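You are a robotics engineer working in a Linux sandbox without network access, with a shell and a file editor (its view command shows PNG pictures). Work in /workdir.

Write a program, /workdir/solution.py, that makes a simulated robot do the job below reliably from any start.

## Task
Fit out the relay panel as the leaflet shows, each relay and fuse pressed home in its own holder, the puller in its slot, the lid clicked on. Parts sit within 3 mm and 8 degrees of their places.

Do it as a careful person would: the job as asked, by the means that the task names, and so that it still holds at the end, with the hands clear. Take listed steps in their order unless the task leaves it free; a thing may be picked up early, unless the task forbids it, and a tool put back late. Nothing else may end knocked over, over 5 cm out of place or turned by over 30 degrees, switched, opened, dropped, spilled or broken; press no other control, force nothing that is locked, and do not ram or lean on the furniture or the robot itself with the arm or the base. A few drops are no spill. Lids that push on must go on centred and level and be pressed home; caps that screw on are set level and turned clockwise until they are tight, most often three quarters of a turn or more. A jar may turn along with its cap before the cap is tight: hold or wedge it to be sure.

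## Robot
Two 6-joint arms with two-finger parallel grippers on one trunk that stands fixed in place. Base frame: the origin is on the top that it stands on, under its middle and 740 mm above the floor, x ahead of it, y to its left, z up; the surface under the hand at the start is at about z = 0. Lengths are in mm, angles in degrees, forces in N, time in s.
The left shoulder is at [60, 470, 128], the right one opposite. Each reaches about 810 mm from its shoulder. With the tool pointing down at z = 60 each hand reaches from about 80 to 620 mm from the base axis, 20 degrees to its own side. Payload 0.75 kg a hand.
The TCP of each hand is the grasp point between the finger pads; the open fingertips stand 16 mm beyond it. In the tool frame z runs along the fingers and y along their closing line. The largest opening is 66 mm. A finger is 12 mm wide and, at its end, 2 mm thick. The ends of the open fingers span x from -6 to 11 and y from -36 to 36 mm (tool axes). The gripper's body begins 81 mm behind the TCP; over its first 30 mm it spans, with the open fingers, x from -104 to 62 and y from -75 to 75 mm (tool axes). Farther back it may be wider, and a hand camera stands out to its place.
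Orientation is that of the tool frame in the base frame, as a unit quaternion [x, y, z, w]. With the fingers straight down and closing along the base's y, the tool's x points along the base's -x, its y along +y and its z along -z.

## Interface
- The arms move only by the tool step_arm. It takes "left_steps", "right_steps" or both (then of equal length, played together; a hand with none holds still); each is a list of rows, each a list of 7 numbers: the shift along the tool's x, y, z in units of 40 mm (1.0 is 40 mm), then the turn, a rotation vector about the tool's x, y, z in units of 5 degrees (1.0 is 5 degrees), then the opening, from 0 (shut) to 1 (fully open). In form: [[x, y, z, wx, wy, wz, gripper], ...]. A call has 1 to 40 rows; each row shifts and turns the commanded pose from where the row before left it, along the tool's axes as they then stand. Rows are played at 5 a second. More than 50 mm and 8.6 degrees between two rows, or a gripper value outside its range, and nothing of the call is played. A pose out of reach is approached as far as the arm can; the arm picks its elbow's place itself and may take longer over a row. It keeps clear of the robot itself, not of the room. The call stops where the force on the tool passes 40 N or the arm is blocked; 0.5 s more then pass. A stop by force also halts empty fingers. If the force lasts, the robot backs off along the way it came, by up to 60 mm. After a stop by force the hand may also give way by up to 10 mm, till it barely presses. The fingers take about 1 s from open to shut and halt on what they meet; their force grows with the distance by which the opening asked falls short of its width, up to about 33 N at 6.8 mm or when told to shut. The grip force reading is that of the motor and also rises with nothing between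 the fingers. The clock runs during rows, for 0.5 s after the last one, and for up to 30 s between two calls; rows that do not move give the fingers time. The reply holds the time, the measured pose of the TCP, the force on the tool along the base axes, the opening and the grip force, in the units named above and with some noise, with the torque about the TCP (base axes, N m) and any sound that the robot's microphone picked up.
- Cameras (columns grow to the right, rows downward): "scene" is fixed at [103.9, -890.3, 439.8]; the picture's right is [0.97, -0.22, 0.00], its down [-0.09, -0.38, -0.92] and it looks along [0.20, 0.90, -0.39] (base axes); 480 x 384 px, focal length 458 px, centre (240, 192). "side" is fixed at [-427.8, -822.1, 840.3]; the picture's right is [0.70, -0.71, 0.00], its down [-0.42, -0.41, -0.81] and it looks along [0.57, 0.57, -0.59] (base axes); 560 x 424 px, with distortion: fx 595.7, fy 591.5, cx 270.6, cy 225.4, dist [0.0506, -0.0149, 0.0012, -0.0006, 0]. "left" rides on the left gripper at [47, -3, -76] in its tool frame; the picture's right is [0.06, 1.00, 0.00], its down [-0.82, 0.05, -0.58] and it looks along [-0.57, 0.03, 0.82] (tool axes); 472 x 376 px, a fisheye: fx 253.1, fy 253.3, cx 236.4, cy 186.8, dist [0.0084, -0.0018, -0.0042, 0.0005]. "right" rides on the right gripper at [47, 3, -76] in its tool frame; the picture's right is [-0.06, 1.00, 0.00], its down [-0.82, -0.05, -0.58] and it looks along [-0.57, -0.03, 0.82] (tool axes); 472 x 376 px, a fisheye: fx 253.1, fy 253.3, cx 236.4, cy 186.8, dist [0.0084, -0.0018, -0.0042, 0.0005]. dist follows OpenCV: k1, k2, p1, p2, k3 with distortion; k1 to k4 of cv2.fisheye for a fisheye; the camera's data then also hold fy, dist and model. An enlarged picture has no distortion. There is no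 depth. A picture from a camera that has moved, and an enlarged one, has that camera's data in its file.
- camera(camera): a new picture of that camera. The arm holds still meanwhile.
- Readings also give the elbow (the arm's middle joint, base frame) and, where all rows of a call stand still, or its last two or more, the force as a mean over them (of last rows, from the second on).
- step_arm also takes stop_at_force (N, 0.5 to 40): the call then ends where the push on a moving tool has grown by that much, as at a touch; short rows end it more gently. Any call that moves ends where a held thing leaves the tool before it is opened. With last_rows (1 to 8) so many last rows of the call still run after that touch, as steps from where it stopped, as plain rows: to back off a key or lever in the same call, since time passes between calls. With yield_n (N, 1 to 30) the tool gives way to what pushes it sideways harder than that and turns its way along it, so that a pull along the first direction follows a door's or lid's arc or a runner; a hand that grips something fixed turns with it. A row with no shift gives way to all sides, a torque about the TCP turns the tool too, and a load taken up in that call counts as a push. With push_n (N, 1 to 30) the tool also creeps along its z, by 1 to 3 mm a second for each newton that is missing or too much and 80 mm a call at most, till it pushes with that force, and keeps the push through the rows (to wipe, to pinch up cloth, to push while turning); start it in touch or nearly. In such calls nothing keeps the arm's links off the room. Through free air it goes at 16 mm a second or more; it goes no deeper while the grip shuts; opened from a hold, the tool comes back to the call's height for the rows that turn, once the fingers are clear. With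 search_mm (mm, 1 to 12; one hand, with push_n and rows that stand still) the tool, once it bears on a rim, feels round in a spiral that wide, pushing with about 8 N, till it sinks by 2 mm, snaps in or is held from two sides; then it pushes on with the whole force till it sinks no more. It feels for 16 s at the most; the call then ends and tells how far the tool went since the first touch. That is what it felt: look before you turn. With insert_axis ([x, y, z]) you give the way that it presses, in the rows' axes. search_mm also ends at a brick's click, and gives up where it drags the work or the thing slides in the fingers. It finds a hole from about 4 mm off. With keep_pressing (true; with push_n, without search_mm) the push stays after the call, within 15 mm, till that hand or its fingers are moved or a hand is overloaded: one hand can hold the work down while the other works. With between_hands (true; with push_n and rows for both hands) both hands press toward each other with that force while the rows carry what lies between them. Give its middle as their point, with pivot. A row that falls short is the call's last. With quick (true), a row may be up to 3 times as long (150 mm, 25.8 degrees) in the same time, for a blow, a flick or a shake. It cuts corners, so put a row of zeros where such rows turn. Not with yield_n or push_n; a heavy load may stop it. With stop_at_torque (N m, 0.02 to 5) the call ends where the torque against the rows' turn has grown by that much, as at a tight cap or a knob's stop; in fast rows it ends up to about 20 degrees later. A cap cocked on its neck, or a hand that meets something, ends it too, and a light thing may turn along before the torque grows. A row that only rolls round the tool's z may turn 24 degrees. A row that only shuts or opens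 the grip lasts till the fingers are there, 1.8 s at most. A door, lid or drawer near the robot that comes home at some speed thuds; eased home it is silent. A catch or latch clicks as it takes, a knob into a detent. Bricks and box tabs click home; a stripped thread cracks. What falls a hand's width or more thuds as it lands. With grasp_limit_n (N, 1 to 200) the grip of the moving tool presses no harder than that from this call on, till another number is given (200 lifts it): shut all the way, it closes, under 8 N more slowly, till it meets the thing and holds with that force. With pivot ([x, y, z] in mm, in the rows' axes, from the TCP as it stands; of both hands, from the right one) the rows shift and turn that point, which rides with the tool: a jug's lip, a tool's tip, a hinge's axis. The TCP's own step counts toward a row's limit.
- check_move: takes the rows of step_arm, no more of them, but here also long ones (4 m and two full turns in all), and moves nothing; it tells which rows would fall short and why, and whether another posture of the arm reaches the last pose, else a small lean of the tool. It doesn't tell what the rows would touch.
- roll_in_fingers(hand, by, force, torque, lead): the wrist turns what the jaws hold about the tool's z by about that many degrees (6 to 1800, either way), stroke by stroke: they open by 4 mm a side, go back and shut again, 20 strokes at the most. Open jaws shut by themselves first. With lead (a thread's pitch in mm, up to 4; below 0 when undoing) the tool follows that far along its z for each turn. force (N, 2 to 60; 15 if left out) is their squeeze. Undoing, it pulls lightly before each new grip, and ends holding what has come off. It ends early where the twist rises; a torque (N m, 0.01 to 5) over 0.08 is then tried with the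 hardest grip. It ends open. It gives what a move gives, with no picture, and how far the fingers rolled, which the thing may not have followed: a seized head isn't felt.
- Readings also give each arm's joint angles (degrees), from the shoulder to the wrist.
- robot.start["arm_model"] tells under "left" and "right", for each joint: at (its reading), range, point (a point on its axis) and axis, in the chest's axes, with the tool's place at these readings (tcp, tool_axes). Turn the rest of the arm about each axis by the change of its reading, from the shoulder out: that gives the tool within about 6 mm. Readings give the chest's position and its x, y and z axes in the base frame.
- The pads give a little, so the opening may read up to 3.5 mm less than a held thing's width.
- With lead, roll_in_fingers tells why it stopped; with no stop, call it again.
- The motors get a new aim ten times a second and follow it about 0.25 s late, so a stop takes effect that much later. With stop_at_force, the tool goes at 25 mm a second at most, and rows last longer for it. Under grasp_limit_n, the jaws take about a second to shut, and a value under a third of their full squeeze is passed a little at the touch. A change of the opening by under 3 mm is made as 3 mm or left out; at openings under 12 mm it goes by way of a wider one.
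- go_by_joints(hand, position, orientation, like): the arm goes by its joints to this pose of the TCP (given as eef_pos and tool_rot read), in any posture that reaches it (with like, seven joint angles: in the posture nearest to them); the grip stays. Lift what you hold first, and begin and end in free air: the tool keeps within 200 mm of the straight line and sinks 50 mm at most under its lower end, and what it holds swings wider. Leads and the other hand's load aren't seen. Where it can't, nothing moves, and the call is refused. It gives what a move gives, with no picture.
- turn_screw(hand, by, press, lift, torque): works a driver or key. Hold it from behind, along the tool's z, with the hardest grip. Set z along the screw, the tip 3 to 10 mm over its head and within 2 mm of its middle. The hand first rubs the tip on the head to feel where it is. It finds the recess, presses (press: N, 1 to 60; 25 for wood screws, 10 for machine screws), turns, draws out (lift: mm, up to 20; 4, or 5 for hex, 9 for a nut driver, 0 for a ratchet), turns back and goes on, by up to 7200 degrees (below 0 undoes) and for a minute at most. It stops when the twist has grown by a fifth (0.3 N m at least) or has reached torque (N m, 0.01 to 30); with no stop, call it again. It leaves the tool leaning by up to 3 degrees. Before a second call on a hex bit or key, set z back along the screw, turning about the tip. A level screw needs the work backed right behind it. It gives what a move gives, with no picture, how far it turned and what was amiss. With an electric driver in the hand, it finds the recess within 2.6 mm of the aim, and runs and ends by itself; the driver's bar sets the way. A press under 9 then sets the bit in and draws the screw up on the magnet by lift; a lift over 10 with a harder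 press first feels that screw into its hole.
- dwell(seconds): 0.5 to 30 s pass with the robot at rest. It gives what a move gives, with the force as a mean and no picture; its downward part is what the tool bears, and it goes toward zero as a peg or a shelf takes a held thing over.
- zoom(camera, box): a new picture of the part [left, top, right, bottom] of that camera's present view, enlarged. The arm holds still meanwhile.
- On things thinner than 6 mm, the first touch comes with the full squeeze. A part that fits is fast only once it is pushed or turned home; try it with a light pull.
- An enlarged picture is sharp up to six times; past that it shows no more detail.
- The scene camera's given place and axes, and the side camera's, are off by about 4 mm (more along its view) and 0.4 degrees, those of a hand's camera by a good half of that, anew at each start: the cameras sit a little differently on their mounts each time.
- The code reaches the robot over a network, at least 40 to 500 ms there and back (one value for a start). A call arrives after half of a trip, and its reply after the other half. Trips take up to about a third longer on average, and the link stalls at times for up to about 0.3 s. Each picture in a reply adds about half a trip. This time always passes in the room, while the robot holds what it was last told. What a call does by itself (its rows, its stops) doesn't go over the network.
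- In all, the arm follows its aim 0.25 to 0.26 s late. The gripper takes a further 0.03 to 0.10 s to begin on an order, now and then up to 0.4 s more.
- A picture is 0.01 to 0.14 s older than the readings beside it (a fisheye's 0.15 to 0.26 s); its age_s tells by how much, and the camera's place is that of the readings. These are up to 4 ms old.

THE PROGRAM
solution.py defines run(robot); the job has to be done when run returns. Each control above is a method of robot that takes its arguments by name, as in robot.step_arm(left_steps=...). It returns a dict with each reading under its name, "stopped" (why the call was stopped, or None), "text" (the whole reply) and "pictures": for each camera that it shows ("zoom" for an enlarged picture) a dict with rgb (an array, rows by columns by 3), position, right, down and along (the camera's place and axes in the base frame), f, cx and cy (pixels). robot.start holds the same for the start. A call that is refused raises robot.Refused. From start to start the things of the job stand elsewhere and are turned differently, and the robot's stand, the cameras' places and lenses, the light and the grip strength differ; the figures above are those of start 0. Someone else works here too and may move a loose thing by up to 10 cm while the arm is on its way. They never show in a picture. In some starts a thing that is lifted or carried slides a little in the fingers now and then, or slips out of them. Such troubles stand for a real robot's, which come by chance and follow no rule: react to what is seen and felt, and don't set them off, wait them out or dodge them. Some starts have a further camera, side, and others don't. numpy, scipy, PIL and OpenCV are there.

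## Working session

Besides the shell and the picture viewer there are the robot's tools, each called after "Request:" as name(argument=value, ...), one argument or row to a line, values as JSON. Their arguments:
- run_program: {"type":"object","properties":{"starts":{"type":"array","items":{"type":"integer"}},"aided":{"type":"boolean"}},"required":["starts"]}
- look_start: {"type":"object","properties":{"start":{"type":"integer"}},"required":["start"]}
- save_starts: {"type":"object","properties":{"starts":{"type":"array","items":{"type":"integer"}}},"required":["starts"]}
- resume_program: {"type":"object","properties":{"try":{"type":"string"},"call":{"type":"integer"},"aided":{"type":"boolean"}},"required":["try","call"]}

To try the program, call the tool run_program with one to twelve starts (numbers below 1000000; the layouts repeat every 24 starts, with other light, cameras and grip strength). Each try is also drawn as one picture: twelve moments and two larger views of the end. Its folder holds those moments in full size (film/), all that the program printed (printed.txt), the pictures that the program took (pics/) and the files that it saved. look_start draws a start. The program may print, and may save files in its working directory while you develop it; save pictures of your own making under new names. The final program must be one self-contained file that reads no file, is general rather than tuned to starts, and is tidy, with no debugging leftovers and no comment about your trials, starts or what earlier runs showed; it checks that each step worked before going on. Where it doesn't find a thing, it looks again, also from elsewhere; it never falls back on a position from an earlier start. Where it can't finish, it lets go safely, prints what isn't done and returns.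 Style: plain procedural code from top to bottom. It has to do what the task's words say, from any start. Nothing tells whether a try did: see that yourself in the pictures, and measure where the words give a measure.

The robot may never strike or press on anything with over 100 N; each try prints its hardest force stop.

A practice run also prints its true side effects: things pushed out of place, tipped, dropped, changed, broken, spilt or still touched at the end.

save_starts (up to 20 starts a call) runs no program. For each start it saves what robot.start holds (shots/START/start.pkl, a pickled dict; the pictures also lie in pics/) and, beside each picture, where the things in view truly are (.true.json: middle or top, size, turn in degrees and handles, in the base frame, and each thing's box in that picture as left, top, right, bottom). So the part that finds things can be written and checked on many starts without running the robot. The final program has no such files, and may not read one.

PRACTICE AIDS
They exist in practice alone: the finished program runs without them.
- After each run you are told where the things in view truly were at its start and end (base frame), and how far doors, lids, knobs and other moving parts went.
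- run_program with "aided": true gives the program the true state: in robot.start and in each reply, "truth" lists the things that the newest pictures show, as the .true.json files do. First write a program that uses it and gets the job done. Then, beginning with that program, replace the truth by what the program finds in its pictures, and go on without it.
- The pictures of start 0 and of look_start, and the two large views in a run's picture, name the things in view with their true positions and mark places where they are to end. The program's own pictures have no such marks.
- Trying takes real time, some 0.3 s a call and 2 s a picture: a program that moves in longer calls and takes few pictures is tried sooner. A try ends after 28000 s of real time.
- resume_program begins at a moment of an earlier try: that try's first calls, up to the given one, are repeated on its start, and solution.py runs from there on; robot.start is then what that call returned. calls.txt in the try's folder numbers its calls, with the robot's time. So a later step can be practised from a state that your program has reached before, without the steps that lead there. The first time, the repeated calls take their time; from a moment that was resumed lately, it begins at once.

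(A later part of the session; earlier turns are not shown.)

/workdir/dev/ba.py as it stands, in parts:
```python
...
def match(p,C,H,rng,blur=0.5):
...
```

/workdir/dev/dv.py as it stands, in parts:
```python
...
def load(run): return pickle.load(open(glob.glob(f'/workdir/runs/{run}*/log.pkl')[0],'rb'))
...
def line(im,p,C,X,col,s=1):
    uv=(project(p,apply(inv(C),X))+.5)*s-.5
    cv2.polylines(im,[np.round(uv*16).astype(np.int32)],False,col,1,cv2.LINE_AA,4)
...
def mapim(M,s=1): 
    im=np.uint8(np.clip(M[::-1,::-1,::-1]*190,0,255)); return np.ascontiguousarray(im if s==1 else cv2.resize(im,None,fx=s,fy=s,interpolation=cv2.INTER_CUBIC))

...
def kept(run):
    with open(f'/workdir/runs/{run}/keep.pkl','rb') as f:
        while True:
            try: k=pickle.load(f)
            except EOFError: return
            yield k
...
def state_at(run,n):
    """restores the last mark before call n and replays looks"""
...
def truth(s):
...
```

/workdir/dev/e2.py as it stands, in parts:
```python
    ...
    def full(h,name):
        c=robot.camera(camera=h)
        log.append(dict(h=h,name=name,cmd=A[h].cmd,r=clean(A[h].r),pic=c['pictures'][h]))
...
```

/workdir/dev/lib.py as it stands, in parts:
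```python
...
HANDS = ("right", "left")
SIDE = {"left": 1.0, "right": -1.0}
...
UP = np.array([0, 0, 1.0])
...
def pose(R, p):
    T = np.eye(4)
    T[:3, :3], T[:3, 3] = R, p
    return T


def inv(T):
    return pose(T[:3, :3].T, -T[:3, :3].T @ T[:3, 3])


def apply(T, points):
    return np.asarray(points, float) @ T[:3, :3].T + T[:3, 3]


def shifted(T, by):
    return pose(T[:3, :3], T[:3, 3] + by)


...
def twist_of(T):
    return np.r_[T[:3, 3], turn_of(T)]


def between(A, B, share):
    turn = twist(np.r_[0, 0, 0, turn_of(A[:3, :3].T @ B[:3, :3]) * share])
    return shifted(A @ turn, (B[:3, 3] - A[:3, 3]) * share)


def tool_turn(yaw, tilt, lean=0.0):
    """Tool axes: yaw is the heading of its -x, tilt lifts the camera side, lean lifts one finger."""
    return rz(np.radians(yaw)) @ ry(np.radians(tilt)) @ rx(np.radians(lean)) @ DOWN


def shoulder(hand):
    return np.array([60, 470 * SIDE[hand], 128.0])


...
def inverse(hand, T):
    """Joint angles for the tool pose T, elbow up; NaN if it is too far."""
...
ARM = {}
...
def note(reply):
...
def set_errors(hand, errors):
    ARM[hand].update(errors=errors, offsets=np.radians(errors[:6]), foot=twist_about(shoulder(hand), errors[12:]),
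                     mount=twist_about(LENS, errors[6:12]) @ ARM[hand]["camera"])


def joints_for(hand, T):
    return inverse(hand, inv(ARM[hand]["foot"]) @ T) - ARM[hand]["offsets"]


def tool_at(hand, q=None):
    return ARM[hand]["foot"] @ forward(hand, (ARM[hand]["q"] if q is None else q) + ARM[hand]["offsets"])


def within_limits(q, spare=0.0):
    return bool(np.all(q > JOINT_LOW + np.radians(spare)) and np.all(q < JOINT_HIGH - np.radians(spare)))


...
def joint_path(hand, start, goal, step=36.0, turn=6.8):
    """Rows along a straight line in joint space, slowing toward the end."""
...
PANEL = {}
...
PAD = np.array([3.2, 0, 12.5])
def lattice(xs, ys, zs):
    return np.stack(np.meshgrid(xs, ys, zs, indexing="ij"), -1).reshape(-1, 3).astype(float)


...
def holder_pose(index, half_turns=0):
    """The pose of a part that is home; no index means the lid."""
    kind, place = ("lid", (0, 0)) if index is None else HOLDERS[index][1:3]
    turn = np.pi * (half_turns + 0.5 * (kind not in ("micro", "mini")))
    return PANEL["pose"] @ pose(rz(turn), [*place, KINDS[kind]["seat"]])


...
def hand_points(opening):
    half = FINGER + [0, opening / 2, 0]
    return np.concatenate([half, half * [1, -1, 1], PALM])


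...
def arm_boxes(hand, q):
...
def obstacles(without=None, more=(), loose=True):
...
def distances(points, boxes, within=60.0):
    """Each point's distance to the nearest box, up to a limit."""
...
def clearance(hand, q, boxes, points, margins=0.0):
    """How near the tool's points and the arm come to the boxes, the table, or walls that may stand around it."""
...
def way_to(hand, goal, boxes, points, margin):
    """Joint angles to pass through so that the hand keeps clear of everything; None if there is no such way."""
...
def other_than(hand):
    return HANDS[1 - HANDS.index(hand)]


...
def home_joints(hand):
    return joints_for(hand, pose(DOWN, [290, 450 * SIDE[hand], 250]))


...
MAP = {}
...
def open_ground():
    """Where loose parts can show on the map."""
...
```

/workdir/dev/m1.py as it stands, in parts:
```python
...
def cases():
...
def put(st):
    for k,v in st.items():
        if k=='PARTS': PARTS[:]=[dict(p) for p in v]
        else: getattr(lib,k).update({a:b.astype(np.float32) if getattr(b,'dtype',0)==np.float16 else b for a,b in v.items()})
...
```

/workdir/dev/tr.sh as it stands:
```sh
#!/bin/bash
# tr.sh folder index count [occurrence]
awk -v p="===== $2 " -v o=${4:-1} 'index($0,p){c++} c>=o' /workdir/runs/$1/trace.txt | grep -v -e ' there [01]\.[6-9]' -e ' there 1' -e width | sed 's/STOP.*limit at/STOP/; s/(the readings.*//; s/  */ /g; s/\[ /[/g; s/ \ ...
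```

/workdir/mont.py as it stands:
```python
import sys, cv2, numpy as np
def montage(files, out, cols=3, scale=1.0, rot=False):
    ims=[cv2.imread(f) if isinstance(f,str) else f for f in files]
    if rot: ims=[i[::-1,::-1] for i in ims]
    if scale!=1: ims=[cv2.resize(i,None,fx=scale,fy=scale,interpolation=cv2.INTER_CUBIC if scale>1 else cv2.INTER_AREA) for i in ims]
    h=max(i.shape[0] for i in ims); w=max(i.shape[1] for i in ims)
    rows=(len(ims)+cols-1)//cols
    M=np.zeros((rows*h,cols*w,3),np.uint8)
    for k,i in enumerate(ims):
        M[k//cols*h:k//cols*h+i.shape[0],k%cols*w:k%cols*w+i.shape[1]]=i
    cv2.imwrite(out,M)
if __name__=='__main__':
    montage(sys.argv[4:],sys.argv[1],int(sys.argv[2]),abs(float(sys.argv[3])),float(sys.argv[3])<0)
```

```bash
cd /workdir/dev; cat > b6.py <<'E'
from dv import *
import re
foot=shoulder('right')*[1,1,0]; S={}
for run,op in (('034_start0',66),('034_start1',66),('035_start0',0),('035_start1',29)):
    X=[k for k in kept(run) if k['name']=='X'][0]['X']
    for mode,g,P,t in X:
        m=re.search(r'\(row (\d+): the arm would meet the robot.s body; short by ([\d.]+) mm and ([\d.]+)',t)
        if 'every' in t: S.setdefault((op,0),[]).append(P[-1]); continue
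        if m and int(m.group(1))>5: k=int(m.group(1)); S.setdefault((op,1),[]).append(between(P[k],P[k-1],.5))
pickle.dump(S,open('/workdir/dev/foot.pkl','wb'))
im=np.full((600,1500,3),255,np.uint8)
for k,op in enumerate((66,29,0)):
  for v in range(0,250,50):
    cv2.line(im,(k*500+30+v*2,0),(k*500+30+v*2,700),(220,220,220)); cv2.line(im,(k*500,480-v*2),(k*500+500,480-v*2),(220,220,220))
  for T in S[op,1]:
    if T[2,3]>60: continue
    for p in lattice([-3,9],[-33-2,33+2],[16]):
        w=apply(T,p)-foot
        cv2.circle(im,(int(k*500+30+w[0]*2),int(480-w[1]*2)),1,(0,0,255),-1)
cv2.imwrite('/tmp/a.png',im)
E
python3 b6.py
```

```text
(no output)
```

View /tmp/a.png

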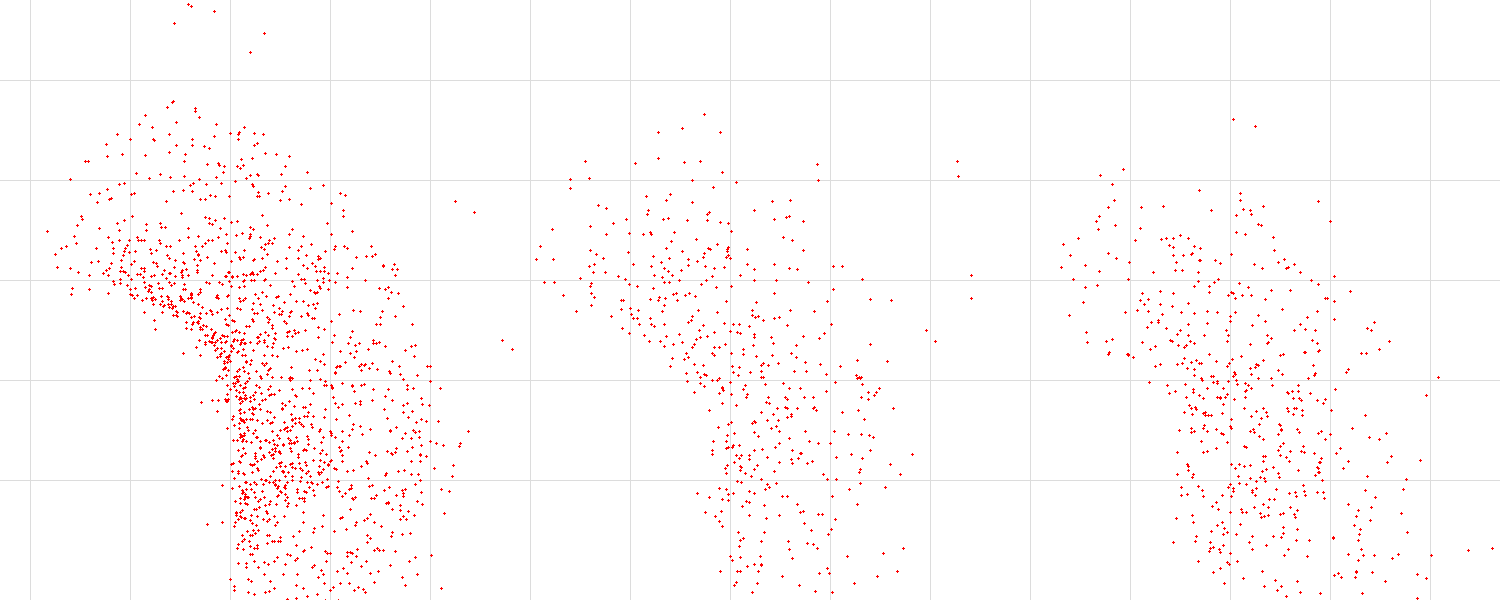

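```bash
cd /workdir/dev; cat > b7.py <<'E'
from dv import *
foot=shoulder('right')*[1,1,0]; S=pickle.load(open('foot.pkl','rb'))
W1=[(op,T,apply(T,hand_points(op))-foot) for op in (66,29,0) for T in S[op,1]]
W0=[(op,T,apply(T,hand_points(op))-foot) for op in (66,29,0) for T in S[op,0]]
def dist(v,W):
    x,y,z=W.T
    out=np.stack([np.abs(x)-v[0],np.abs(y)-v[1],(np.abs(x)*np.cos(np.radians(v[4]))+np.abs(y)*np.sin(np.radians(v[4])))-v[2]],1).max(1)
    d=np.stack([out,z-v[3]],1); return np.linalg.norm(np.maximum(d,0),axis=1)+np.minimum(d.max(1),0)
r=least_squares(lambda v:[dist(v,W).min()-v[5] for op,T,W in W1],[95,95,105,75,45,3],loss='cauchy',f_scale=3); print(r.x,np.percentile(r.fun,[2,10,50,90,98]))
v=r.x
for op in (66,29,0): print(op,np.percentile([dist(v,W).min() for o,T,W in W1 if o==op],[0,2,10,50,90,95,98]), np.percentile([dist(v,W).min() for o,T,W in W0 if o==op],[0,2,10,50]))
P=hand_points(0)
for (op,T,W),f in zip(W1,r.fun):
    if f>9: t=T[:3,3]-foot; k=np.hypot(*W[:,:2].T).argmin(); print(op,round(f),t.round(),np.degrees(inverse('right',T)).round(),W[k].round(),P[k])
E
python3 b7.py | head -70
```

```text
[ 312.59  298.67  318.37  291.43   42.5  -206.25] [-8.33 -4.38  0.03  4.18 11.86]
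66 [-226.44 -214.22 -210.   -205.92 -202.09 -200.06 -192.26] [-209.87 -207.29 -200.46 -175.3 ]
29 [-218.6  -214.47 -211.65 -206.73 -202.57 -201.16 -199.93] [-205.99 -202.75 -198.57 -171.45]
0 [-228.6  -215.6  -210.89 -206.41 -201.87 -201.09 -197.36] [-206.34 -204.48 -200.92 -174.05]
66 14 [106. -18. 107.] [-36. -31. 146.  14.  86.  59.] [ 50. -18. 204.] [ 27. -75. -79.]
66 25 [ 82.  -7. 127.] [ -2. -54. 149.  -1.  88. 142.] [ 25. -21. 243.] [ -60.  -23. -113.]
66 48 [107.   5. 170.] [-66. -28. 147.  32. 110.  49.] [ 35. -23. 251.] [ 27. -75. -79.]
66 17 [ 77.  51. 124.] [ 43. -43. 146.  -4.  88. 106.] [ 31.   9. 217.] [-27. -75. -79.]
66 14 [ 63.  60. 120.] [  53.  -49.  149.   -4.   86. -119.] [ 27.   0. 207.] [-27.  75. -79.]
66 15 [ 69.  69. 120.] [ 51. -44. 147.  -3.  85. -58.] [ 11.  31. 208.] [ 27.  75. -79.]
66 16 [ 95. -23. 125.] [-52. -52. 151.  18.  88.  25.] [  3. -31. 189.] [ 27. -75. -79.]
66 12 [108.  12. 101.] [ -20.  -25.  145.   14.   87. -107.] [ 66. -15. 198.] [  0.  75. -79.]
66 10 [ 77.  30. 116.] [  15.  -41.  147.    3.   89. -151.] [  4.  37. 237.] [-101.   23.  -96.]
66 37 [ 50.  59. 139.] [  56.  -57.  148.   -2.   91. -105.] [ -2.   1. 219.] [-27.  75. -79.]
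66 65 [ 39.  67. 172.] [ 12. -40. 141.  18. 108.  53.] [ 20.  10. 267.] [ 27. -75. -79.]
66 26 [ 91. -18. 128.] [-48. -35. 146.  16.  95.  23.] [ 35. -28. 170.] [ 28.  -20.2 -36. ]
66 20 [ 63.  46. 128.] [  30.  -45.  147.    3.   92. -129.] [ 29.   6. 192.] [-27.  25. -52.]
66 25 [ 72.  40. 126.] [ 55. -15. 142. -11. 102.  -3.] [ 34.  39. 117.] [ 8.2  2.  16. ]
66 12 [ 72.  66. 119.] [ 72. -53. 152. -14.  84. 129.] [  5.  12. 213.] [ -27.  -75. -100.]
66 14 [102.  -5. 109.] [-23. -43. 149.  10.  83. -82.] [ 31.  -5. 196.] [ 27.  75. -79.]
66 38 [ 81.  32. 159.] [ 65. -20. 141. -19. 110. 111.] [ 46.  19. 176.] [11.14 -6.9   2.  ]
66 92 [168. -44. 209.] [-67. -34. 138.  45. 100. 111.] [ 30. -63. 233.] [-101.  -23.  -96.]
66 14 [ 77.   8. 131.] [  57.  -41.  149.  -18.   98. -145.] [ -9.   7. 243.] [-101.   23.  -96.]
29 66 [ 79. 147. 173.] [ -5. -53. 154.  50.  90. 136.] [  3.   2. 189.] [-111.   23. -118.]
29 11 [ 76.  16. 112.] [ 15. -31. 146.  -1.  92.   1.] [ 56.  23. 213.] [ 62.  10. -82.]
29 19 [ 82.  13. 121.] [ 30. -52. 150.  -9.  88. -53.] [  5.   9. 203.] [ 27.  75. -79.]
0 10 [134. -25.  11.] [ -22.  -10.  151.    9.   57. -121.] [ 79. -24. 109.] [-27.  75. -79.]
0 9 [ 82.  12. 110.] [ -8. -39. 148.   7.  89. -34.] [ 47. -19. 203.] [ 62.  10. -82.]
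0 10 [134.  78.  17.] [ 27. -21. 156.   3.  46. 155.] [ 50.   5. 137.] [-111.  -23. -118.]
0 16 [ 75. 133.  10.] [ 60. -19. 157.   1.  45. 160.] [ 35.  33. 133.] [-111.  -23. -118.]
```

```bash
cd /workdir/dev; cat > b8.py <<'E'
from dv import *
def ff(p):
    x,y=abs(p[0]-60),abs(abs(p[1])-470); return max(x-106,y-92,.737*x+.676*y-112)
for s in range(20):
    T=truth(s); print(s,len(T),[(n,m[:2].round().tolist(),round(ff(m))) for n,m in T if ff(m)<35])
E
python3 b8.py
```

```text
0 16 [('large orange fuse', [163.0, -374.0], 29)]
1 16 []
2 16 []
3 16 []
4 16 [('large red fuse', [198.0, -460.0], 32)]
5 16 []
6 16 []
7 16 []
8 16 [('small red fuse', [178.0, 427.0], 12)]
9 16 [('small orange fuse', [190.0, 407.0], 26)]
10 16 []
11 16 [('large green fuse', [188.0, -405.0], 26)]
12 16 []
13 16 [('grey relay', [154.0, -377.0], 20)]
14 16 []
15 16 []
16 16 []
17 16 []
18 16 []
19 16 []
```

```bash
cd /workdir/dev; cat > a7.py <<'E'
from dv import *
for run,index in (('033_start3',8),('033_start9',6),('033_start11',6),('033_start4',6),('033_start1',6),('033_start5',8)):
    K=[k for k in kept(run) if k['name']=='mark' and k['index']==index]; state_at(run,K[0]['n']+1)
    print(run,index,twist_of(PANEL['pose'])[[0,1,5]],holder_pose(index)[:3,3],'waist offs',[np.degrees(ARM[h]['offsets'][:3]).round(1) for h in HANDS])
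    boxes=obstacles(loose=False)
    for hand in HANDS:
      for k in (0,1):
        for tilt in (-48,-38,-30,-27,-24,-20,20,24,27,30,33,38,44):
            G=holder_pose(index,k); R=G[:3,:3]@tool_turn(90,tilt); T=shifted(pose(R,apply(G,UP*12)-R@PAD),2.5*UP)
            Q=np.degrees([joints_for(hand,shifted(T,UP*u)) for u in (0,25,45)])
            if not np.isfinite(Q[0]).all() or Q[0,0]>76: continue
            P=hand_points(35); room=(distances(apply(T,P),boxes)-0.06*(16-P[:,2])).min()
            if tilt in(24,27,33,38,44) and room>0: print(' ',hand,k,tilt,'wrist dx %.0f'%(-200*T[0,2]),Q[0].round(),'elbow',Q[:,2].round(),'room %.1f'%room)
E
python3 a7.py
```

```text
033_start3 8 [298.43  68.28  -0.41] [294.03  12.31  34.  ] waist offs [array([ 0.1, -0.3,  0.5]), array([ 0.5, -0.2, -0.2])]
  right 0 24 wrist dx -81 [ 73.  35.  74. -24.  67. -94.] elbow [74. 72. 70.] room 5.8
  right 0 27 wrist dx -91 [ 74.  35.  76. -27.  66. -91.] elbow [76. 73. 71.] room 5.7
  right 1 24 wrist dx 81 [ 56.  55.  37.  22. 102.  61.] elbow [37. 32. 26.] room 5.8
  right 1 27 wrist dx 91 [ 55.  58.  33.  24. 105.  61.] elbow [33. 27. 19.] room 4.4
  right 1 33 wrist dx 109 [ 54.  65.  21.  30. 113.  63.] elbow [21. nan nan] room 1.6
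  left 0 24 wrist dx -81 [ 72.  30.  83. -25.  64. -96.] elbow [83. 81. 79.] room 5.8
  left 0 27 wrist dx -91 [ 73.  30.  84. -29.  63. -93.] elbow [84. 82. 80.] room 5.7
  left 0 33 wrist dx -109 [ 75.  30.  87. -37.  62. -86.] elbow [87. 85. 83.] room 5.4
  left 1 24 wrist dx 81 [54. 48. 50. 20. 98. 54.] elbow [50. 47. 44.] room 5.8
  left 1 27 wrist dx 91 [ 53.  50.  47.  22. 100.  54.] elbow [47. 44. 41.] room 4.4
  left 1 33 wrist dx 109 [ 52.  54.  41.  27. 106.  54.] elbow [41. 38. 34.] room 1.6
033_start9 6 [295.37  69.23  -0.46] [291.66 105.26  34.  ] waist offs [array([-1.4,  0.1,  0.2]), array([ 0.7,  0.1, -0. ])]
  left 0 24 wrist dx -81 [ 68.  15. 107. -28.  53. -97.] elbow [107. 105. 103.] room 5.8
  left 0 27 wrist dx -91 [ 69.  15. 108. -32.  53. -92.] elbow [108. 106. 104.] room 5.7
  left 0 33 wrist dx -109 [ 72.  16. 110. -41.  52. -83.] elbow [110. 108. 107.] room 5.4
  left 0 38 wrist dx -123 [ 74.  16. 112. -48.  53. -76.] elbow [112. 110. 109.] room 5.2
  left 1 24 wrist dx 81 [48. 32. 80. 18. 86. 43.] elbow [80. 78. 76.] room 5.8
  left 1 27 wrist dx 91 [47. 33. 78. 20. 89. 42.] elbow [78. 76. 74.] room 4.4
  left 1 33 wrist dx 109 [46. 37. 75. 24. 94. 41.] elbow [75. 73. 71.] room 1.6
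  left 1 38 wrist dx 123 [44. 39. 71. 27. 98. 40.] elbow [71. 70. 68.] room 0.2
033_start11 6 [292.11 -31.01  -0.29] [288.29   5.01  34.  ] waist offs [array([-1.4,  0.6,  0.4]), array([-0.5,  0.3, -0.1])]
  right 0 24 wrist dx -81 [ 75.  34.  76. -28.  64. -94.] elbow [76. 74. 72.] room 5.8
  right 1 24 wrist dx 81 [58. 52. 42. 17. 98. 59.] elbow [42. 38. 33.] room 5.8
  right 1 27 wrist dx 91 [ 57.  55.  38.  19. 101.  59.] elbow [38. 34. 29.] room 4.4
  right 1 33 wrist dx 109 [ 55.  60.  30.  25. 107.  61.] elbow [30. 24. nan] room 1.6
  right 1 38 wrist dx 123 [ 54.  67.  19.  30. 114.  64.] elbow [19. nan nan] room 0.2
  left 0 24 wrist dx -81 [ 74.  31.  80. -28.  63. -98.] elbow [80. 78. 76.] room 5.8
  left 0 27 wrist dx -91 [ 75.  31.  81. -32.  62. -95.] elbow [81. 79. 77.] room 5.7
  left 1 24 wrist dx 81 [56. 50. 47. 17. 97. 54.] elbow [47. 44. 40.] room 5.8
  left 1 27 wrist dx 91 [ 56.  52.  44.  20. 100.  54.] elbow [44. 40. 36.] room 4.4
  left 1 33 wrist dx 109 [ 54.  56.  37.  24. 106.  54.] elbow [37. 33. 28.] room 1.6
  left 1 38 wrist dx 123 [ 53.  61.  30.  29. 111.  56.] elbow [30. 25. 13.] room 0.2
033_start4 6 [292.98 -31.44  -0.58] [289.35   4.6   34.  ] waist offs [array([-1.6,  0.3, -0.5]), array([0.4, 0.2, 0.5])]
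  right 0 24 wrist dx -81 [ 75.  34.  77. -29.  63. -94.] elbow [77. 75. 73.] room 5.8
  right 1 24 wrist dx 81 [58. 52. 43. 17. 96. 59.] elbow [43. 39. 35.] room 5.8
  right 1 27 wrist dx 91 [57. 54. 40. 19. 99. 60.] elbow [40. 35. 30.] room 4.4
  right 1 33 wrist dx 109 [ 55.  59.  32.  25. 105.  61.] elbow [32. 26. 15.] room 1.6
  right 1 38 wrist dx 123 [ 54.  66.  22.  30. 112.  63.] elbow [22. nan nan] room 0.2
  left 0 24 wrist dx -81 [ 73.  32.  80. -26.  65. -97.] elbow [80. 78. 76.] room 5.8
  left 0 27 wrist dx -91 [ 74.  31.  81. -30.  64. -94.] elbow [81. 79. 77.] room 5.7
  left 1 24 wrist dx 81 [55. 50. 46. 19. 99. 55.] elbow [46. 43. 39.] room 5.8
  left 1 27 wrist dx 91 [ 54.  52.  43.  22. 102.  55.] elbow [43. 39. 35.] room 4.4
  left 1 33 wrist dx 109 [ 53.  57.  36.  27. 108.  55.] elbow [36. 32. 26.] room 1.6
  left 1 38 wrist dx 123 [ 52.  62.  29.  31. 113.  57.] elbow [29. 23. nan] room 0.2
033_start1 6 [298.87  70.15  -0.05] [294.9  106.16  34.  ] waist offs [array([ 0.4,  0.4, -0.1]), array([ 0.8,  0.1, -0.5])]
  right 0 24 wrist dx -81 [  75.   63.   21.  -22.   91. -105.] elbow [21. nan nan] room 5.8
  left 0 24 wrist dx -81 [ 67.  15. 108. -26.  52. -94.] elbow [108. 106. 104.] room 5.8
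  left 0 27 wrist dx -91 [ 69.  15. 109. -31.  52. -90.] elbow [109. 107. 105.] room 5.7
  left 0 33 wrist dx -109 [ 71.  15. 111. -39.  52. -81.] elbow [111. 109. 108.] room 5.4
  left 0 38 wrist dx -123 [ 74.  16. 113. -47.  52. -73.] elbow [113. 111. 110.] room 5.2
  left 1 24 wrist dx 81 [47. 31. 81. 20. 85. 45.] elbow [81. 79. 77.] room 5.8
  left 1 27 wrist dx 91 [47. 33. 79. 22. 88. 44.] elbow [79. 77. 75.] room 4.4
  left 1 33 wrist dx 109 [45. 36. 75. 25. 93. 43.] elbow [75. 73. 71.] room 1.6
  left 1 38 wrist dx 123 [44. 39. 72. 28. 98. 42.] elbow [72. 70. 69.] room 0.2
033_start5 8 [294.15 -28.71   0.38] [290.52 -84.74  34.  ] waist offs [array([1.1, 0.3, 0.2]), array([0.1, 0.2, 0.2])]
  right 0 24 wrist dx -81 [ 69.  18. 102. -25.  55. -96.] elbow [102. 100.  99.] room 5.8
  right 0 27 wrist dx -91 [ 70.  18. 104. -30.  54. -92.] elbow [104. 102. 100.] room 5.7
  right 0 33 wrist dx -109 [ 72.  18. 106. -38.  54. -84.] elbow [106. 104. 103.] room 5.4
  right 0 38 wrist dx -123 [ 75.  19. 108. -45.  54. -77.] elbow [108. 106. 104.] room 5.2
  right 1 24 wrist dx 81 [49. 34. 76. 21. 87. 45.] elbow [76. 73. 71.] room 5.8
  right 1 27 wrist dx 91 [48. 36. 74. 23. 90. 44.] elbow [74. 72. 70.] room 4.4
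  right 1 33 wrist dx 109 [47. 39. 70. 26. 95. 43.] elbow [70. 68. 66.] room 1.6
  left 0 24 wrist dx -81 [  76.   52.   43.  -22.   79. -102.] elbow [43. 39. 35.] room 5.8
```

```bash
cd /workdir/dev; python3 - <<'E'
import pickle,glob,re,collections
c=collections.Counter()
for f in glob.glob('/workdir/runs/03[0-3]*/log.pkl'):
    for e in pickle.load(open(f,'rb'))['log']:
        r=e['r']
        if e['name']!='check_move' and (r.get('stopped') or 'out of reach' in r['text']):
            extra=[l for l in r['text'].split('\n') if not re.match(r'(left|right)_|clock|chest|.* joints allow',l)]
            c[(e['name'],re.sub(r'-?[\d.]+','#',str(r.get('stopped')))[:150],re.sub(r'-?[\d.]+','#',' | '.join(extra))[:260])]+=1
for k,v in c.most_common(): print(v,k)
E
for s in 0 10 11; do grep -B3 -A3 STOP ../runs/033_start$s/trace.txt | cut -c1-210 | head -24; done
```

```text
17 ('step_arm', 'None', 'left hand out of reach, approached as far as the arm can: row # (row #: the arm would meet the other arm; short by # mm and # degrees)')
5 ('step_arm', 'None', "left hand out of reach, approached as far as the arm can: row # (row #: the arm would meet the robot's body; short by # mm and # degrees)")
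2 ('step_arm', 'stopped in row # (right hand): the held thing left the tool; the commanded pose is now the measured one', 'heard: thud | stopped in row # (right hand): the held thing left the tool; the commanded pose is now the measured one')
2 ('step_arm', 'stopped in row # (right hand): the held thing left the tool; the commanded pose is now the measured one', 'stopped in row # (right hand): the held thing left the tool; the commanded pose is now the measured one')
1 ('step_arm', 'stopped in row # (left hand): the held thing left the tool; the commanded pose is now the measured one', 'stopped in row # (left hand): the held thing left the tool; the commanded pose is now the measured one')
597/917 inspect True 1.02 [-0.4 -0.9  0.7 -0.9  0.3 -0.1] [ 0.5  0.5 -0. ]
612/930 hover 14 [ 0.4 -0.1 14.1] [0.5 0.  0.2]
634/948 work [0.7, -0.5, 3.6, 5.5] [0.0, -0.4, 6.5, 6.7] [-0.3, -0.5, 6.9, 6.0] [-0.4, -0.8, 7.9, 11.6] [-0.5, -0.7, 8.4, 14.1] [-0.8, -0.7, 9.8, 17.3] [-0.6, -0.7, 10.1, 20.7] [-0.4, -0.3, 10.5, 21.9]
638/954 STOP left_steps None clock: 953.6 left_eef_pos: [336.5, 96.2, 99.6] left_tool_rot: [0.959, 0.254, -0.123, 0.026] left_contact_force: [-2.9, 3.0, -0.6] left_wrist_torque: [
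650/972 SOUND heard: snap
650/972 press right 10 [2.  0.2] [0.6 0.1 0.2] [-2.  -1.5 14.7] ['snap']
651/974 ===== 6 large orange fuse
--
1041/1479 there 1.23 [ 0.6 -0.2  0.3]
1048/1485 take right True [ 1.1 -0.2  0.1] 29.10
1049/1486 width 17.90 19.10
1052/1496 STOP right_steps stopped in row 5 (right hand): the held thing left the tool; the commanded pose is now the measured one clock: 1495.6 left_eef_pos: [285.9, 454.4, 254.1] left_tool_rot: [-0.02, 1.0, 0
1052/1496 LOST small red fuse
1058/1509 see mini red 1.40 0.35 [126.  340.3   3. ]
1061/1509 move left 3.41 0.46 15 [378.  312.    2.5]
106/217 there 1.22 [ 0.1  0.2 -0.6]
118/228 take right True [-0.8 -0.3  0. ] 45.20
119/229 width 33.20 35.20
122/240 STOP right_steps stopped in row 1 (right hand): the held thing left the tool; the commanded pose is now the measured one clock: 239.9 left_eef_pos: [288.4, 456.1, 250.1] left_tool_rot: [0.0, 1.0, 0.026,
122/240 LOST black relay
122/240 SURVEY
161/315 see cube black 1.41 0.20 [ 394.1 -259.3   12.6]
--
616/944 inspect True 1.02 [-0.2  0.3  0.3 -0.8  0.3  0.2] [0.4 0.3 0. ]
630/956 hover 13 [ 0.1 -0.2 15.6] [0.2 0.3 0.1]
645/969 work [0.2, -0.6, 3.5, 4.8] [0.1, -0.4, 4.3, 5.1] [-0.4, -0.6, 6.7, 6.0] [-0.4, -0.4, 7.6, 10.7] [-0.2, -0.4, 8.6, 15.1] [-0.5, -0.6, 9.2, 15.8] [-0.3, -0.5, 10.3, 18.0]
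649/974 STOP left_steps None clock: 974.0 left_eef_pos: [337.5, 99.1, 97.6] left_tool_rot: [0.953, 0.271, -0.131, 0.043] left_contact_force: [-5.3, 5.2, -0.8] left_wrist_torque: [
674/1004 SOUND heard: snap
674/1004 press right 10 [ 1.8  1.6  1.2 -0.5] [-1.3  0.3 -0.5] [ 5.  12.7 27. ] ['snap']
675/1006 ===== 6 large orange fuse
--
771/1121 work [0.1, -0.5, 2.4, 4.0] [-0.4, -0.6, 4.0, 6.6] [-0.6, -0.9, 6.4, 8.5] [-0.5, -0.5, 7.7, 11.5] [-0.5, -0.7, 10.3, 13.9] [-0.3, -0.7, 10.6, 19.6]
772/1122 SOUND heard: snap
774/1125 ===== 7 large red fuse
775/1127 STOP left_steps None clock: 1126.8 left_eef_pos: [293.3, 67.4, 100.4] left_tool_rot: [0.655, 0.726, -0.19, -0.089] left_contact_force: [1.7, 24.0, 0.0] left_wrist_torque: 
777/1129 STOP left_steps None clock: 1129.1 left_eef_pos: [286.2, 83.5, 101.9] left_tool_rot: [0.619, 0.755, -0.128, -0.176] left_contact_force: [5.1, 19.4, 2.7] left_wrist_torque:
779/1132 STOP left_steps None clock: 1131.5 left_eef_pos: [276.2, 93.4, 105.5] left_tool_rot: [0.65, 0.731, -0.055, -0.201] left_contact_force: [7.5, 15.2, 8.3] left_wrist_torque: 
780/1132 REFUSED resync
781/1132 REFUSED resync
1205/1886 there 0.98 [ 0.2 -0.4 -0. ]
1214/1895 take left True [0.2 0.3 0.7] 28.90
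1215/1896 width 18.00 18.90
1217/1900 STOP left_steps stopped in row 6 (left hand): the held thing left the tool; the commanded pose is now the measured one clock: 1899.9 left_eef_pos: [223.7, 318.1, 82.7] left_tool_rot: [0.437, 0.89, 0.0
1217/1900 LOST small blue fuse
1222/1906 see mini blue 1.41 0.34 [104.9 276.8   3.4]
1228/1906 move left 3.84 0.51 15 [414.  372.    2.5]
--
1395/2145 work [-0.7, -0.3, 4.3, 6.1]
1398/2146 inspect True 0.85 [-0.  -2.3  2.9 26.3 -0.   0. ] [ 0.5 -0.   0.1]
1398/2146 stands [-0.5 -2.7  5.  26.5 -0.   0.1]
1399/2148 STOP left_steps None clock: 2147.9 left_eef_pos: [255.4, -5.5, 60.9] left_tool_rot: [-0.68, 0.726, -0.083, -0.056] left_contact_force: [0.0, -1.8, -2.4] left_wrist_torque:
1401/2148 inspect True 0.90 [ 0.1  0.2  0.4  0.5  0.  -0.1] [ 0.1 -0.4 -0.1]
1418/2165 hover 16 [ 0.4 -0.1  9.5] [-0.4  1.2  0.1]
1425/2171 work [0.1, -0.6, -1.5, 6.0] [-0.2, -0.3, 0.0, 6.0] [-0.6, -0.0, 1.5, 8.8] [-0.5, -0.1, 3.2, 12.9] [-0.6, 0.3, 3.9, 12.9]
```

```bash
cd /workdir/dev; cat > d1.py <<'E'
from dv import *
def gap(nominal):
    E={h:ARM[h]['errors'] for h in HANDS}
    if nominal:
        for h in HANDS: set_errors(h,np.zeros(18))
    out=[]
    for h in HANDS:
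        o=other_than(h); bx=arm_boxes(o,ARM[o]['q']); fr=np.array([inv(f) for f,_ in bx]); boxes=(fr[:,:3,:3],fr[:,:3,3],np.array([x for _,x in bx]))
        P=hand_points(ARM[h]['width']); d=distances(apply(tool_at(h),P),boxes,200); out.append((round(d.min()),P[d.argmin()].round().tolist()))
    for h in HANDS: set_errors(h,E[h])
    return out
for run,n in (('033_start0',637),('033_start0',638),('033_start10',648),('033_start10',649),('033_start11',1398),('033_start11',1399),('033_start10',774)):
    K,L=state_at(run,n); print(run,n,gap(0),gap(1)[0][0], [l[55:150] for l in L[n-1]['r']['text'].split('\n') if 'reach' in l])
# all watch poses
G=[]
for s in range(12):
    run=f'033_start{s}'; K,L=state_at(run,300)
    for k in kept(run):
        if k['name']=='inspect' and len(k['pics'])==2:
            note(L[k['n']-1]['r'] if 'left_eef_pos' in L[k['n']-1]['r'] else [e['r'] for e in L[:k['n']] if 'left_eef_pos' in e['r']][-1]); g=gap(1); G.append(min(g[0][0],g[1][0]))
print(np.percentile(G,[0,2,10,25,50,75]),len(G))
E
python3 d1.py
```

```text
033_start0 637 [(38, [32.0, -32.0, -135.0]), (35, [-101.0, -23.0, -96.0])] 31 []
033_start0 638 [(1, [45.0, 0.0, -135.0]), (-3, [-101.0, -23.0, -96.0])] -5 ['n: row 4 (row 4: the arm would meet the other arm; short by 13.0 mm and 6.0 degrees)']
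033_start10 648 [(33, [62.0, -10.0, -82.0]), (30, [-101.0, -23.0, -96.0])] 24 []
033_start10 649 [(6, [32.0, -32.0, -135.0]), (-4, [-101.0, 0.0, -96.0])] -5 ['n: row 3 (row 3: the arm would meet the other arm; short by 10.0 mm and 6.0 degrees)']
033_start11 1398 [(-9, [-101.0, -23.0, -96.0]), (-14, [27.0, -75.0, -79.0])] -13 []
033_start11 1399 [(-10, [-101.0, -23.0, -96.0]), (-14, [27.0, -75.0, -79.0])] -14 ['n: row 2 (row 2: the arm would meet the other arm; short by 4.0 mm and 0.0 degrees)']
033_start10 774 [(29, [62.0, -10.0, -82.0]), (22, [-101.0, -23.0, -96.0])] 18 []
[-16.    11.88  19.    27.    36.    46.  ] 345
```

```bash
cd /workdir/dev; cat > d2.py <<'E'
from dv import *
for run,n in (('033_start0',637),('033_start10',648),('033_start10',774)):
    K,L=state_at(run,n)
    for h in HANDS:
        o=other_than(h); bx=obstacles(None,arm_boxes(o,ARM[o]['q'])); P=hand_points(ARM[h]['width']); q=ARM[h]['q']
        r=way_to(h,home_joints(h),bx,P,22)
        print(run,n,h,tool_at(h)[:3,3].round(),np.degrees(q).round(),'room %.0f'%clearance(h,q,bx,P),None if r is None else len(r))
        if r is None:
            print('  direct',[round(clearance(h,x,bx,P)) for x in joint_path(h,q,home_joints(h),20,5)][:16])
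            for d in ([0,0,1],[0,SIDE[h],0],[0,SIDE[h],1],[-1,0,0],[1,0,0]):
                print('  ',d,[round(clearance(h,x,bx,P)) if np.isfinite(x).all() and within_limits(x) else None for x in [joints_for(h,shifted(tool_at(h),np.array(d)*s)) for s in range(0,120,15)]])
E
python3 d2.py
```

```text
033_start0 637 right [284.  51.  79.] [  74.   42.   58.  -24.   77. -102.] room 26 None
  direct [22, 10, 0, -4, -4, -2, 18, 41, 49, 48, 56, 60, 60, 60, 60, 60]
   [0, 0, 1] [26, 26, 13, 9, 11, 10, 5, 5]
   [0, -1.0, 0] [26, 26, 26, 26, 26, 26, 26, 26]
   [0, -1.0, 1] [26, 31, 30, 23, 26, 41, 57, 60]
   [-1, 0, 0] [26, None, None, None, None, None, None, None]
   [1, 0, 0] [26, 15, 7, 2, -3, -8, -14, -22]
033_start0 637 left [365. 114. 109.] [  40.   25.   81.   23.   79. -100.] room 35 1
033_start10 648 right [281.  52.  83.] [ 74.  41.  58. -21.  75. -99.] room 28 None
  direct [24, 3, -7, -4, -3, -5, 18, 41, 44, 45, 54, 60, 60, 60, 60, 60]
   [0, 0, 1] [28, 19, 6, 8, 11, 6, 0, 5]
   [0, -1.0, 0] [28, 28, 28, 28, 28, 28, 28, 28]
   [0, -1.0, 1] [28, 24, 26, 18, 24, 40, 56, 60]
   [-1, 0, 0] [28, None, None, None, None, None, None, None]
   [1, 0, 0] [28, 16, 6, -5, -10, -14, -15, -19]
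033_start10 648 left [358. 113. 108.] [  41.   24.   83.   23.   76. -102.] room 30 1
033_start10 774 right [281.   5.  90.] [ 73.  31.  75. -24.  69. -96.] room 19 None
  direct [17, 0, -6, -2, -4, 0, 12, 34, 44, 46, 48, 55, 60, 60, 60, 60]
   [0, 0, 1] [19, 15, 3, 5, 4, 0, -6, -3]
   [0, -1.0, 0] [19, 19, 19, 22, 31, 31, 33, 33]
   [0, -1.0, 1] [19, 23, 19, 11, 18, 36, 54, 60]
   [-1, 0, 0] [19, None, None, None, None, None, None, None]
   [1, 0, 0] [19, 17, 3, -9, -12, -14, -12, -18]
033_start10 774 left [338.  79. 111.] [ 46.  21.  87.  23.  67. -84.] room 22 1
```

```bash
cd /workdir/dev; ./tr.sh 033_start1 13 14; echo; ./tr.sh 033_start1 13 40 2; python3 - <<'E'
from dv import *
for k in kept('033_start1'):
    if k['name'] in('mark','map'): print(k['name'],k['n'],k.get('index'),[None if p['place'] is None else p['place'].round().tolist() for p in k['st']['PARTS'] if p['name']=='small red fuse'])
    if k['name']=='look' and k['part']['name']=='small red fuse': print('  look',k['n'],k['part']['place'].round(),None if k['found'] is None else (k['found'][:2],k['found'][2][:3,3].round()))
E
```

```text
1218 ===== 13 small red fuse
1223 see cube yellow 0.80 0.17 [247.2 -106.5 7.9]
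1225 see mini orange 0.68 0.07 [235.3 -103.8 0.1]
1229 see mini white 0.10 0.00 [464.8 -146.6 3.9]
1231 see mini white 0.10 0.01 [457.8 -138.4 8.3]
1231 SURVEY
1268 see mini red 0.88 0.08 [294.7 65.7 31.2]
1270 see mini red 0.86 0.01 [294.5 66.2 54.8]
1274 see maxi orange 0.59 0.04 [256.6 154.2 39.7]
1276 see mini red 0.97 0.06 [259.9 139.3 41.5]
1282 drag left [-45. 0. 0.] [1.3 0.6 -4.5]
1287 see maxi blue 0.35 0.03 [235.1 140.8 0.4]
1289 see mini blue 0.57 0.07 [228.8 128.8 2.7]
1293 see mini orange 0.62 0.01 [261. 159.4 39.2]

1738 ===== 13 small red fuse
1743 see mini red 1.36 0.27 [107.8 261.8 2.2]
1749 move left 3.97 0.51 15 [186. 264. 2.5]
1758 take left True [-0.5 0.3 0.5] 29.10
1770 see mini red 1.30 0.24 [186.1 264. 2.8]
1771 direct left 1.46 52
1785 take left True [0.1 -0.2 1.3] 29.10
1792 inspect True 0.87 [-0.2 0.6 -0.4 -0.3 0.2 -0.1] [0.2 -0.6 0.1]
1798 hover 5 [-0.5 0.3 8.] [0.4 -0.3 0.1]
1806 work [0.2, 0.2, 0.7, 6.3] [0.6, 0.2, 1.7, 7.2] [0.3, 0.2, 3.0, 10.6] [0.3, 0.2, 3.4, 10.4] [-0.2, 0.6, 3.9, 12.9]
1809 inspect True 0.88 [-0.2 0.7 0.3 5.1 -0. -0.] [0.3 -0.6 0.1]
1809 stands [-0.5 1.4 2.9 5.1 -0.6 0.8]
1828 press left 0 [] [0.4 -0.1 -3.2] [0.3 -0.2 1.7] []
1833 see mini red 1.29 0.25 [265.2 59.3 38.7]
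1833 move left 5.78 1.99 1 [438. 420. 2.5]
1841 take left True [-1. 0.1 -0.] 29.10
1860 see mini red 1.32 0.23 [438.3 420.2 3.]
1860 direct left 1.28 52
1873 take left True [0.3 -0.2 0.7] 29.10
1880 inspect True 0.97 [0.1 -0.4 0.5 -0.5 0.2 -0.2] [0.2 -0.6 -0.]
1889 hover 8 [0.4 0.1 8.9] [0.2 -0.3 -0.2]
1900 work [-0.1, -0.8, 0.4, 4.6] [-0.1, -0.4, 1.2, 4.9] [-0.0, -0.4, 1.2, 9.1] [0.1, -0.3, 1.4, 11.0] [-0.1, 0.7, 4.2, 14.1]
1903 inspect True 0.85 [0.1 -0.3 0.3 -2. -0. -0.1] [0.1 -0.2 0.2]
1903 stands [-0.2 1.1 2.5 -1.4 -0.3 0.1]
1915 SOUND heard: snap
1915 press left 0 [4. 2.2 0.] [1.3 0.9 0.] [2.6 -5.2 21.6] ['snap']
1916 ===== None lid
1920 upright lid 0.93 [-0.5 0.5 -0. -0. 0. 0.1]
1920 direct left 0.16 0
1941 take left True [-0.4 0.2 -0.5] 21.60
1948 inspect True 0.77 [1. 0.3 -0.6 0.2 -3.8 0.] [-0.5 0.2 -0.6]
1960 hover 11 [0.2 -0.5 8.9] [-0.6 0.7 0.1]
1976 SOUND heard: snap
1976 work [-0.8, 0.5, 5.8, 5.0] [-1.2, 0.8, 6.6, 7.7] [-1.3, 0.8, 6.7, 13.0] [-1.3, 0.9, 6.7, 17.5] [-1.1, 0.8, 8.0, 19.7]
map 66 None [[190.0, 258.0, 2.0], [108.0, 262.0, 2.0]]
mark 66 0 [[190.0, 258.0, 2.0], [108.0, 262.0, 2.0]]
map 114 None [[190.0, 258.0, 2.0], [250.0, -82.0, 2.0]]
mark 248 1 [[190.0, 258.0, 2.0], [250.0, -82.0, 2.0]]
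mark 315 2 [[190.0, 258.0, 2.0], [250.0, -82.0, 2.0]]
mark 366 3 [[190.0, 258.0, 2.0], [250.0, -82.0, 2.0]]
mark 415 4 [[190.0, 258.0, 2.0], [250.0, -82.0, 2.0]]
mark 479 5 [[190.0, 258.0, 2.0], [250.0, -82.0, 2.0]]
mark 577 6 [[190.0, 258.0, 2.0], [250.0, -82.0, 2.0]]
mark 689 7 [[190.0, 258.0, 2.0], [250.0, -82.0, 2.0]]
mark 791 8 [[190.0, 258.0, 2.0], [250.0, -82.0, 2.0]]
mark 892 9 [[190.0, 258.0, 2.0], [250.0, -82.0, 2.0]]
mark 991 10 [[190.0, 258.0, 2.0], [250.0, -82.0, 2.0]]
  look 995 [190. 258.   2.] (('mini', 'red'), array([185., 261.,   2.]))
  look 1021 [414. 408.   2.] (('mini', 'red'), array([409., 404.,   3.]))
mark 1056 11 [[250.0, -82.0, 2.0]]
mark 1117 12 [[250.0, -82.0, 2.0]]
mark 1218 13 [[250.0, -82.0, 2.0]]
  look 1225 [250. -82.   2.] None
  look 1231 [ 458. -146.    2.] None
map 1264 None [[294.0, 84.0, 40.0]]
  look 1270 [294.  84.  40.] None
  look 1276 [260. 150.  40.] (('mini', 'red'), array([260., 139.,  48.]))
  look 1289 [224. 139.  41.] None
  look 1295 [260. 150.  40.] (('mini', 'red'), array([260., 140.,  35.]))
mark 1295 14 [[260.0, 139.0, 41.0]]
mark 1390 15 [[260.0, 139.0, 41.0]]
mark 1471 16 [[108.0, 262.0, 3.0]]
mark 1571 17 [[108.0, 262.0, 3.0]]
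mark 1685 18 [[108.0, 262.0, 3.0]]
mark 1738 13 [[108.0, 262.0, 3.0]]
  look 1743 [108. 262.   3.] (('mini', 'red'), array([113., 265.,   2.]))
  look 1770 [186. 264.   2.] (('mini', 'red'), array([184., 258.,   3.]))
  look 1833 [260.  70.  40.] (('mini', 'red'), array([266.,  65.,  40.]))
  look 1860 [438. 420.   2.] (('mini', 'red'), array([443., 416.,   3.]))
mark 1916 None []
```

```bash
cd /workdir/dev; cat m1.py; ls -la /tmp/cases.pkl maps.pkl; cat ../mont.py | head -20
```

```text
from dv import *
import re
def cases():
    W={}
    for s in range(12):
        for l in open(f'/workdir/runs/033_start{s}/trace.txt'):
            m=re.match(r'\S+ see mini white (\S+) \S+ \[(.*)\]',l)
            if m and float(m.group(1))>.95: W.setdefault(s,np.array(m.group(2).split(),float))
    for d in sorted(glob.glob('/workdir/runs/033_start*')+glob.glob('/workdir/runs/028_start*')):
        s=int(d.split('start')[1]); k=next(k for k in kept(d.split('/')[-1]) if k['name']=='map')
        T=dict(truth(s)); T.setdefault('small white fuse',W.get(s)); yield d.split('/')[-1],k['st'],T
def put(st):
    for k,v in st.items():
        if k=='PARTS': PARTS[:]=[dict(p) for p in v]
        else: getattr(lib,k).update({a:b.astype(np.float32) if getattr(b,'dtype',0)==np.float16 else b for a,b in v.items()})
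if __name__=='__main__':
    C=list(cases()); pickle.dump(C,open('/tmp/cases.pkl','wb')); rows=[]
    for name in ('grey relay','small white fuse'):
        a=[];b=[]
        for d,st,T in C:
            if not d.startswith('033'): continue
            put(st); i,j=((T[name][:2]-MAP_LOW)/CELL).round().astype(int); p=[p for p in PARTS if p['name']==name][0]
            crop=lambda M:cv2.resize(np.ascontiguousarray(np.pad(M,((20,20),(20,20),(0,0)))[i:i+41,j:j+41][::-1,::-1]),(100,100),interpolation=cv2.INTER_NEAREST)
            im=crop(np.uint8(np.clip(MAP['colours'][...,::-1]*190,0,255))); ok=p['place'] is not None and np.linalg.norm((p['place']-T[name])[:2])<18
            cv2.putText(im,d[9:]+('' if ok else ' X'),(2,12),0,.4,(0,0,255)); a.append(im); b.append(crop(np.uint8(np.dstack([MAP['edges']]*3)*255)))
        rows+=[np.hstack(a),np.hstack(b)]
    cv2.imwrite('/tmp/a.png',np.vstack(rows))
-rw-r--r-- 1 agent agent 59977013 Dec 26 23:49 /tmp/cases.pkl
-rw-r--r-- 1 agent agent 38401102 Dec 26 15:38 maps.pkl
import sys, cv2, numpy as np
def montage(files, out, cols=3, scale=1.0, rot=False):
    ims=[cv2.imread(f) if isinstance(f,str) else f for f in files]
    if rot: ims=[i[::-1,::-1] for i in ims]
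    if scale!=1: ims=[cv2.resize(i,None,fx=scale,fy=scale,interpolation=cv2.INTER_CUBIC if scale>1 else cv2.INTER_AREA) for i in ims]
    h=max(i.shape[0] for i in ims); w=max(i.shape[1] for i in ims)
    rows=(len(ims)+cols-1)//cols
    M=np.zeros((rows*h,cols*w,3),np.uint8)
    for k,i in enumerate(ims):
        M[k//cols*h:k//cols*h+i.shape[0],k%cols*w:k%cols*w+i.shape[1]]=i
    cv2.imwrite(out,M)
if __name__=='__main__':
    montage(sys.argv[4:],sys.argv[1],int(sys.argv[2]),abs(float(sys.argv[3])),float(sys.argv[3])<0)
```

```bash
cd /workdir/dev; cat > n1.py <<'E'
from m1 import *
C=pickle.load(open('/tmp/cases.pkl','rb')); print([c[0] for c in C])
ims=[]
for d,st,T in C:
    if d not in sys.argv[1:]: continue
    put(st); free=open_ground()
    a=mapim(MAP['colours']); e=np.uint8(np.dstack([MAP['edges']]*3)*255); e[...,0]=np.where(free,e[...,0],120); e=np.ascontiguousarray(e[::-1,::-1])
    ims+=[a[40:],e[40:]]
montage(ims,'/tmp/a.png',2,1.3)
E
python3 n1.py 033_start6 033_start1
```

```text
['028_start0', '028_start1', '028_start2', '028_start3', '028_start4', '028_start5', '028_start6', '028_start9', '033_start0', '033_start1', '033_start10', '033_start11', '033_start2', '033_start3', '033_start4', '033_start5', '033_start6', '033_start7', '033_start8', '033_start9']
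```

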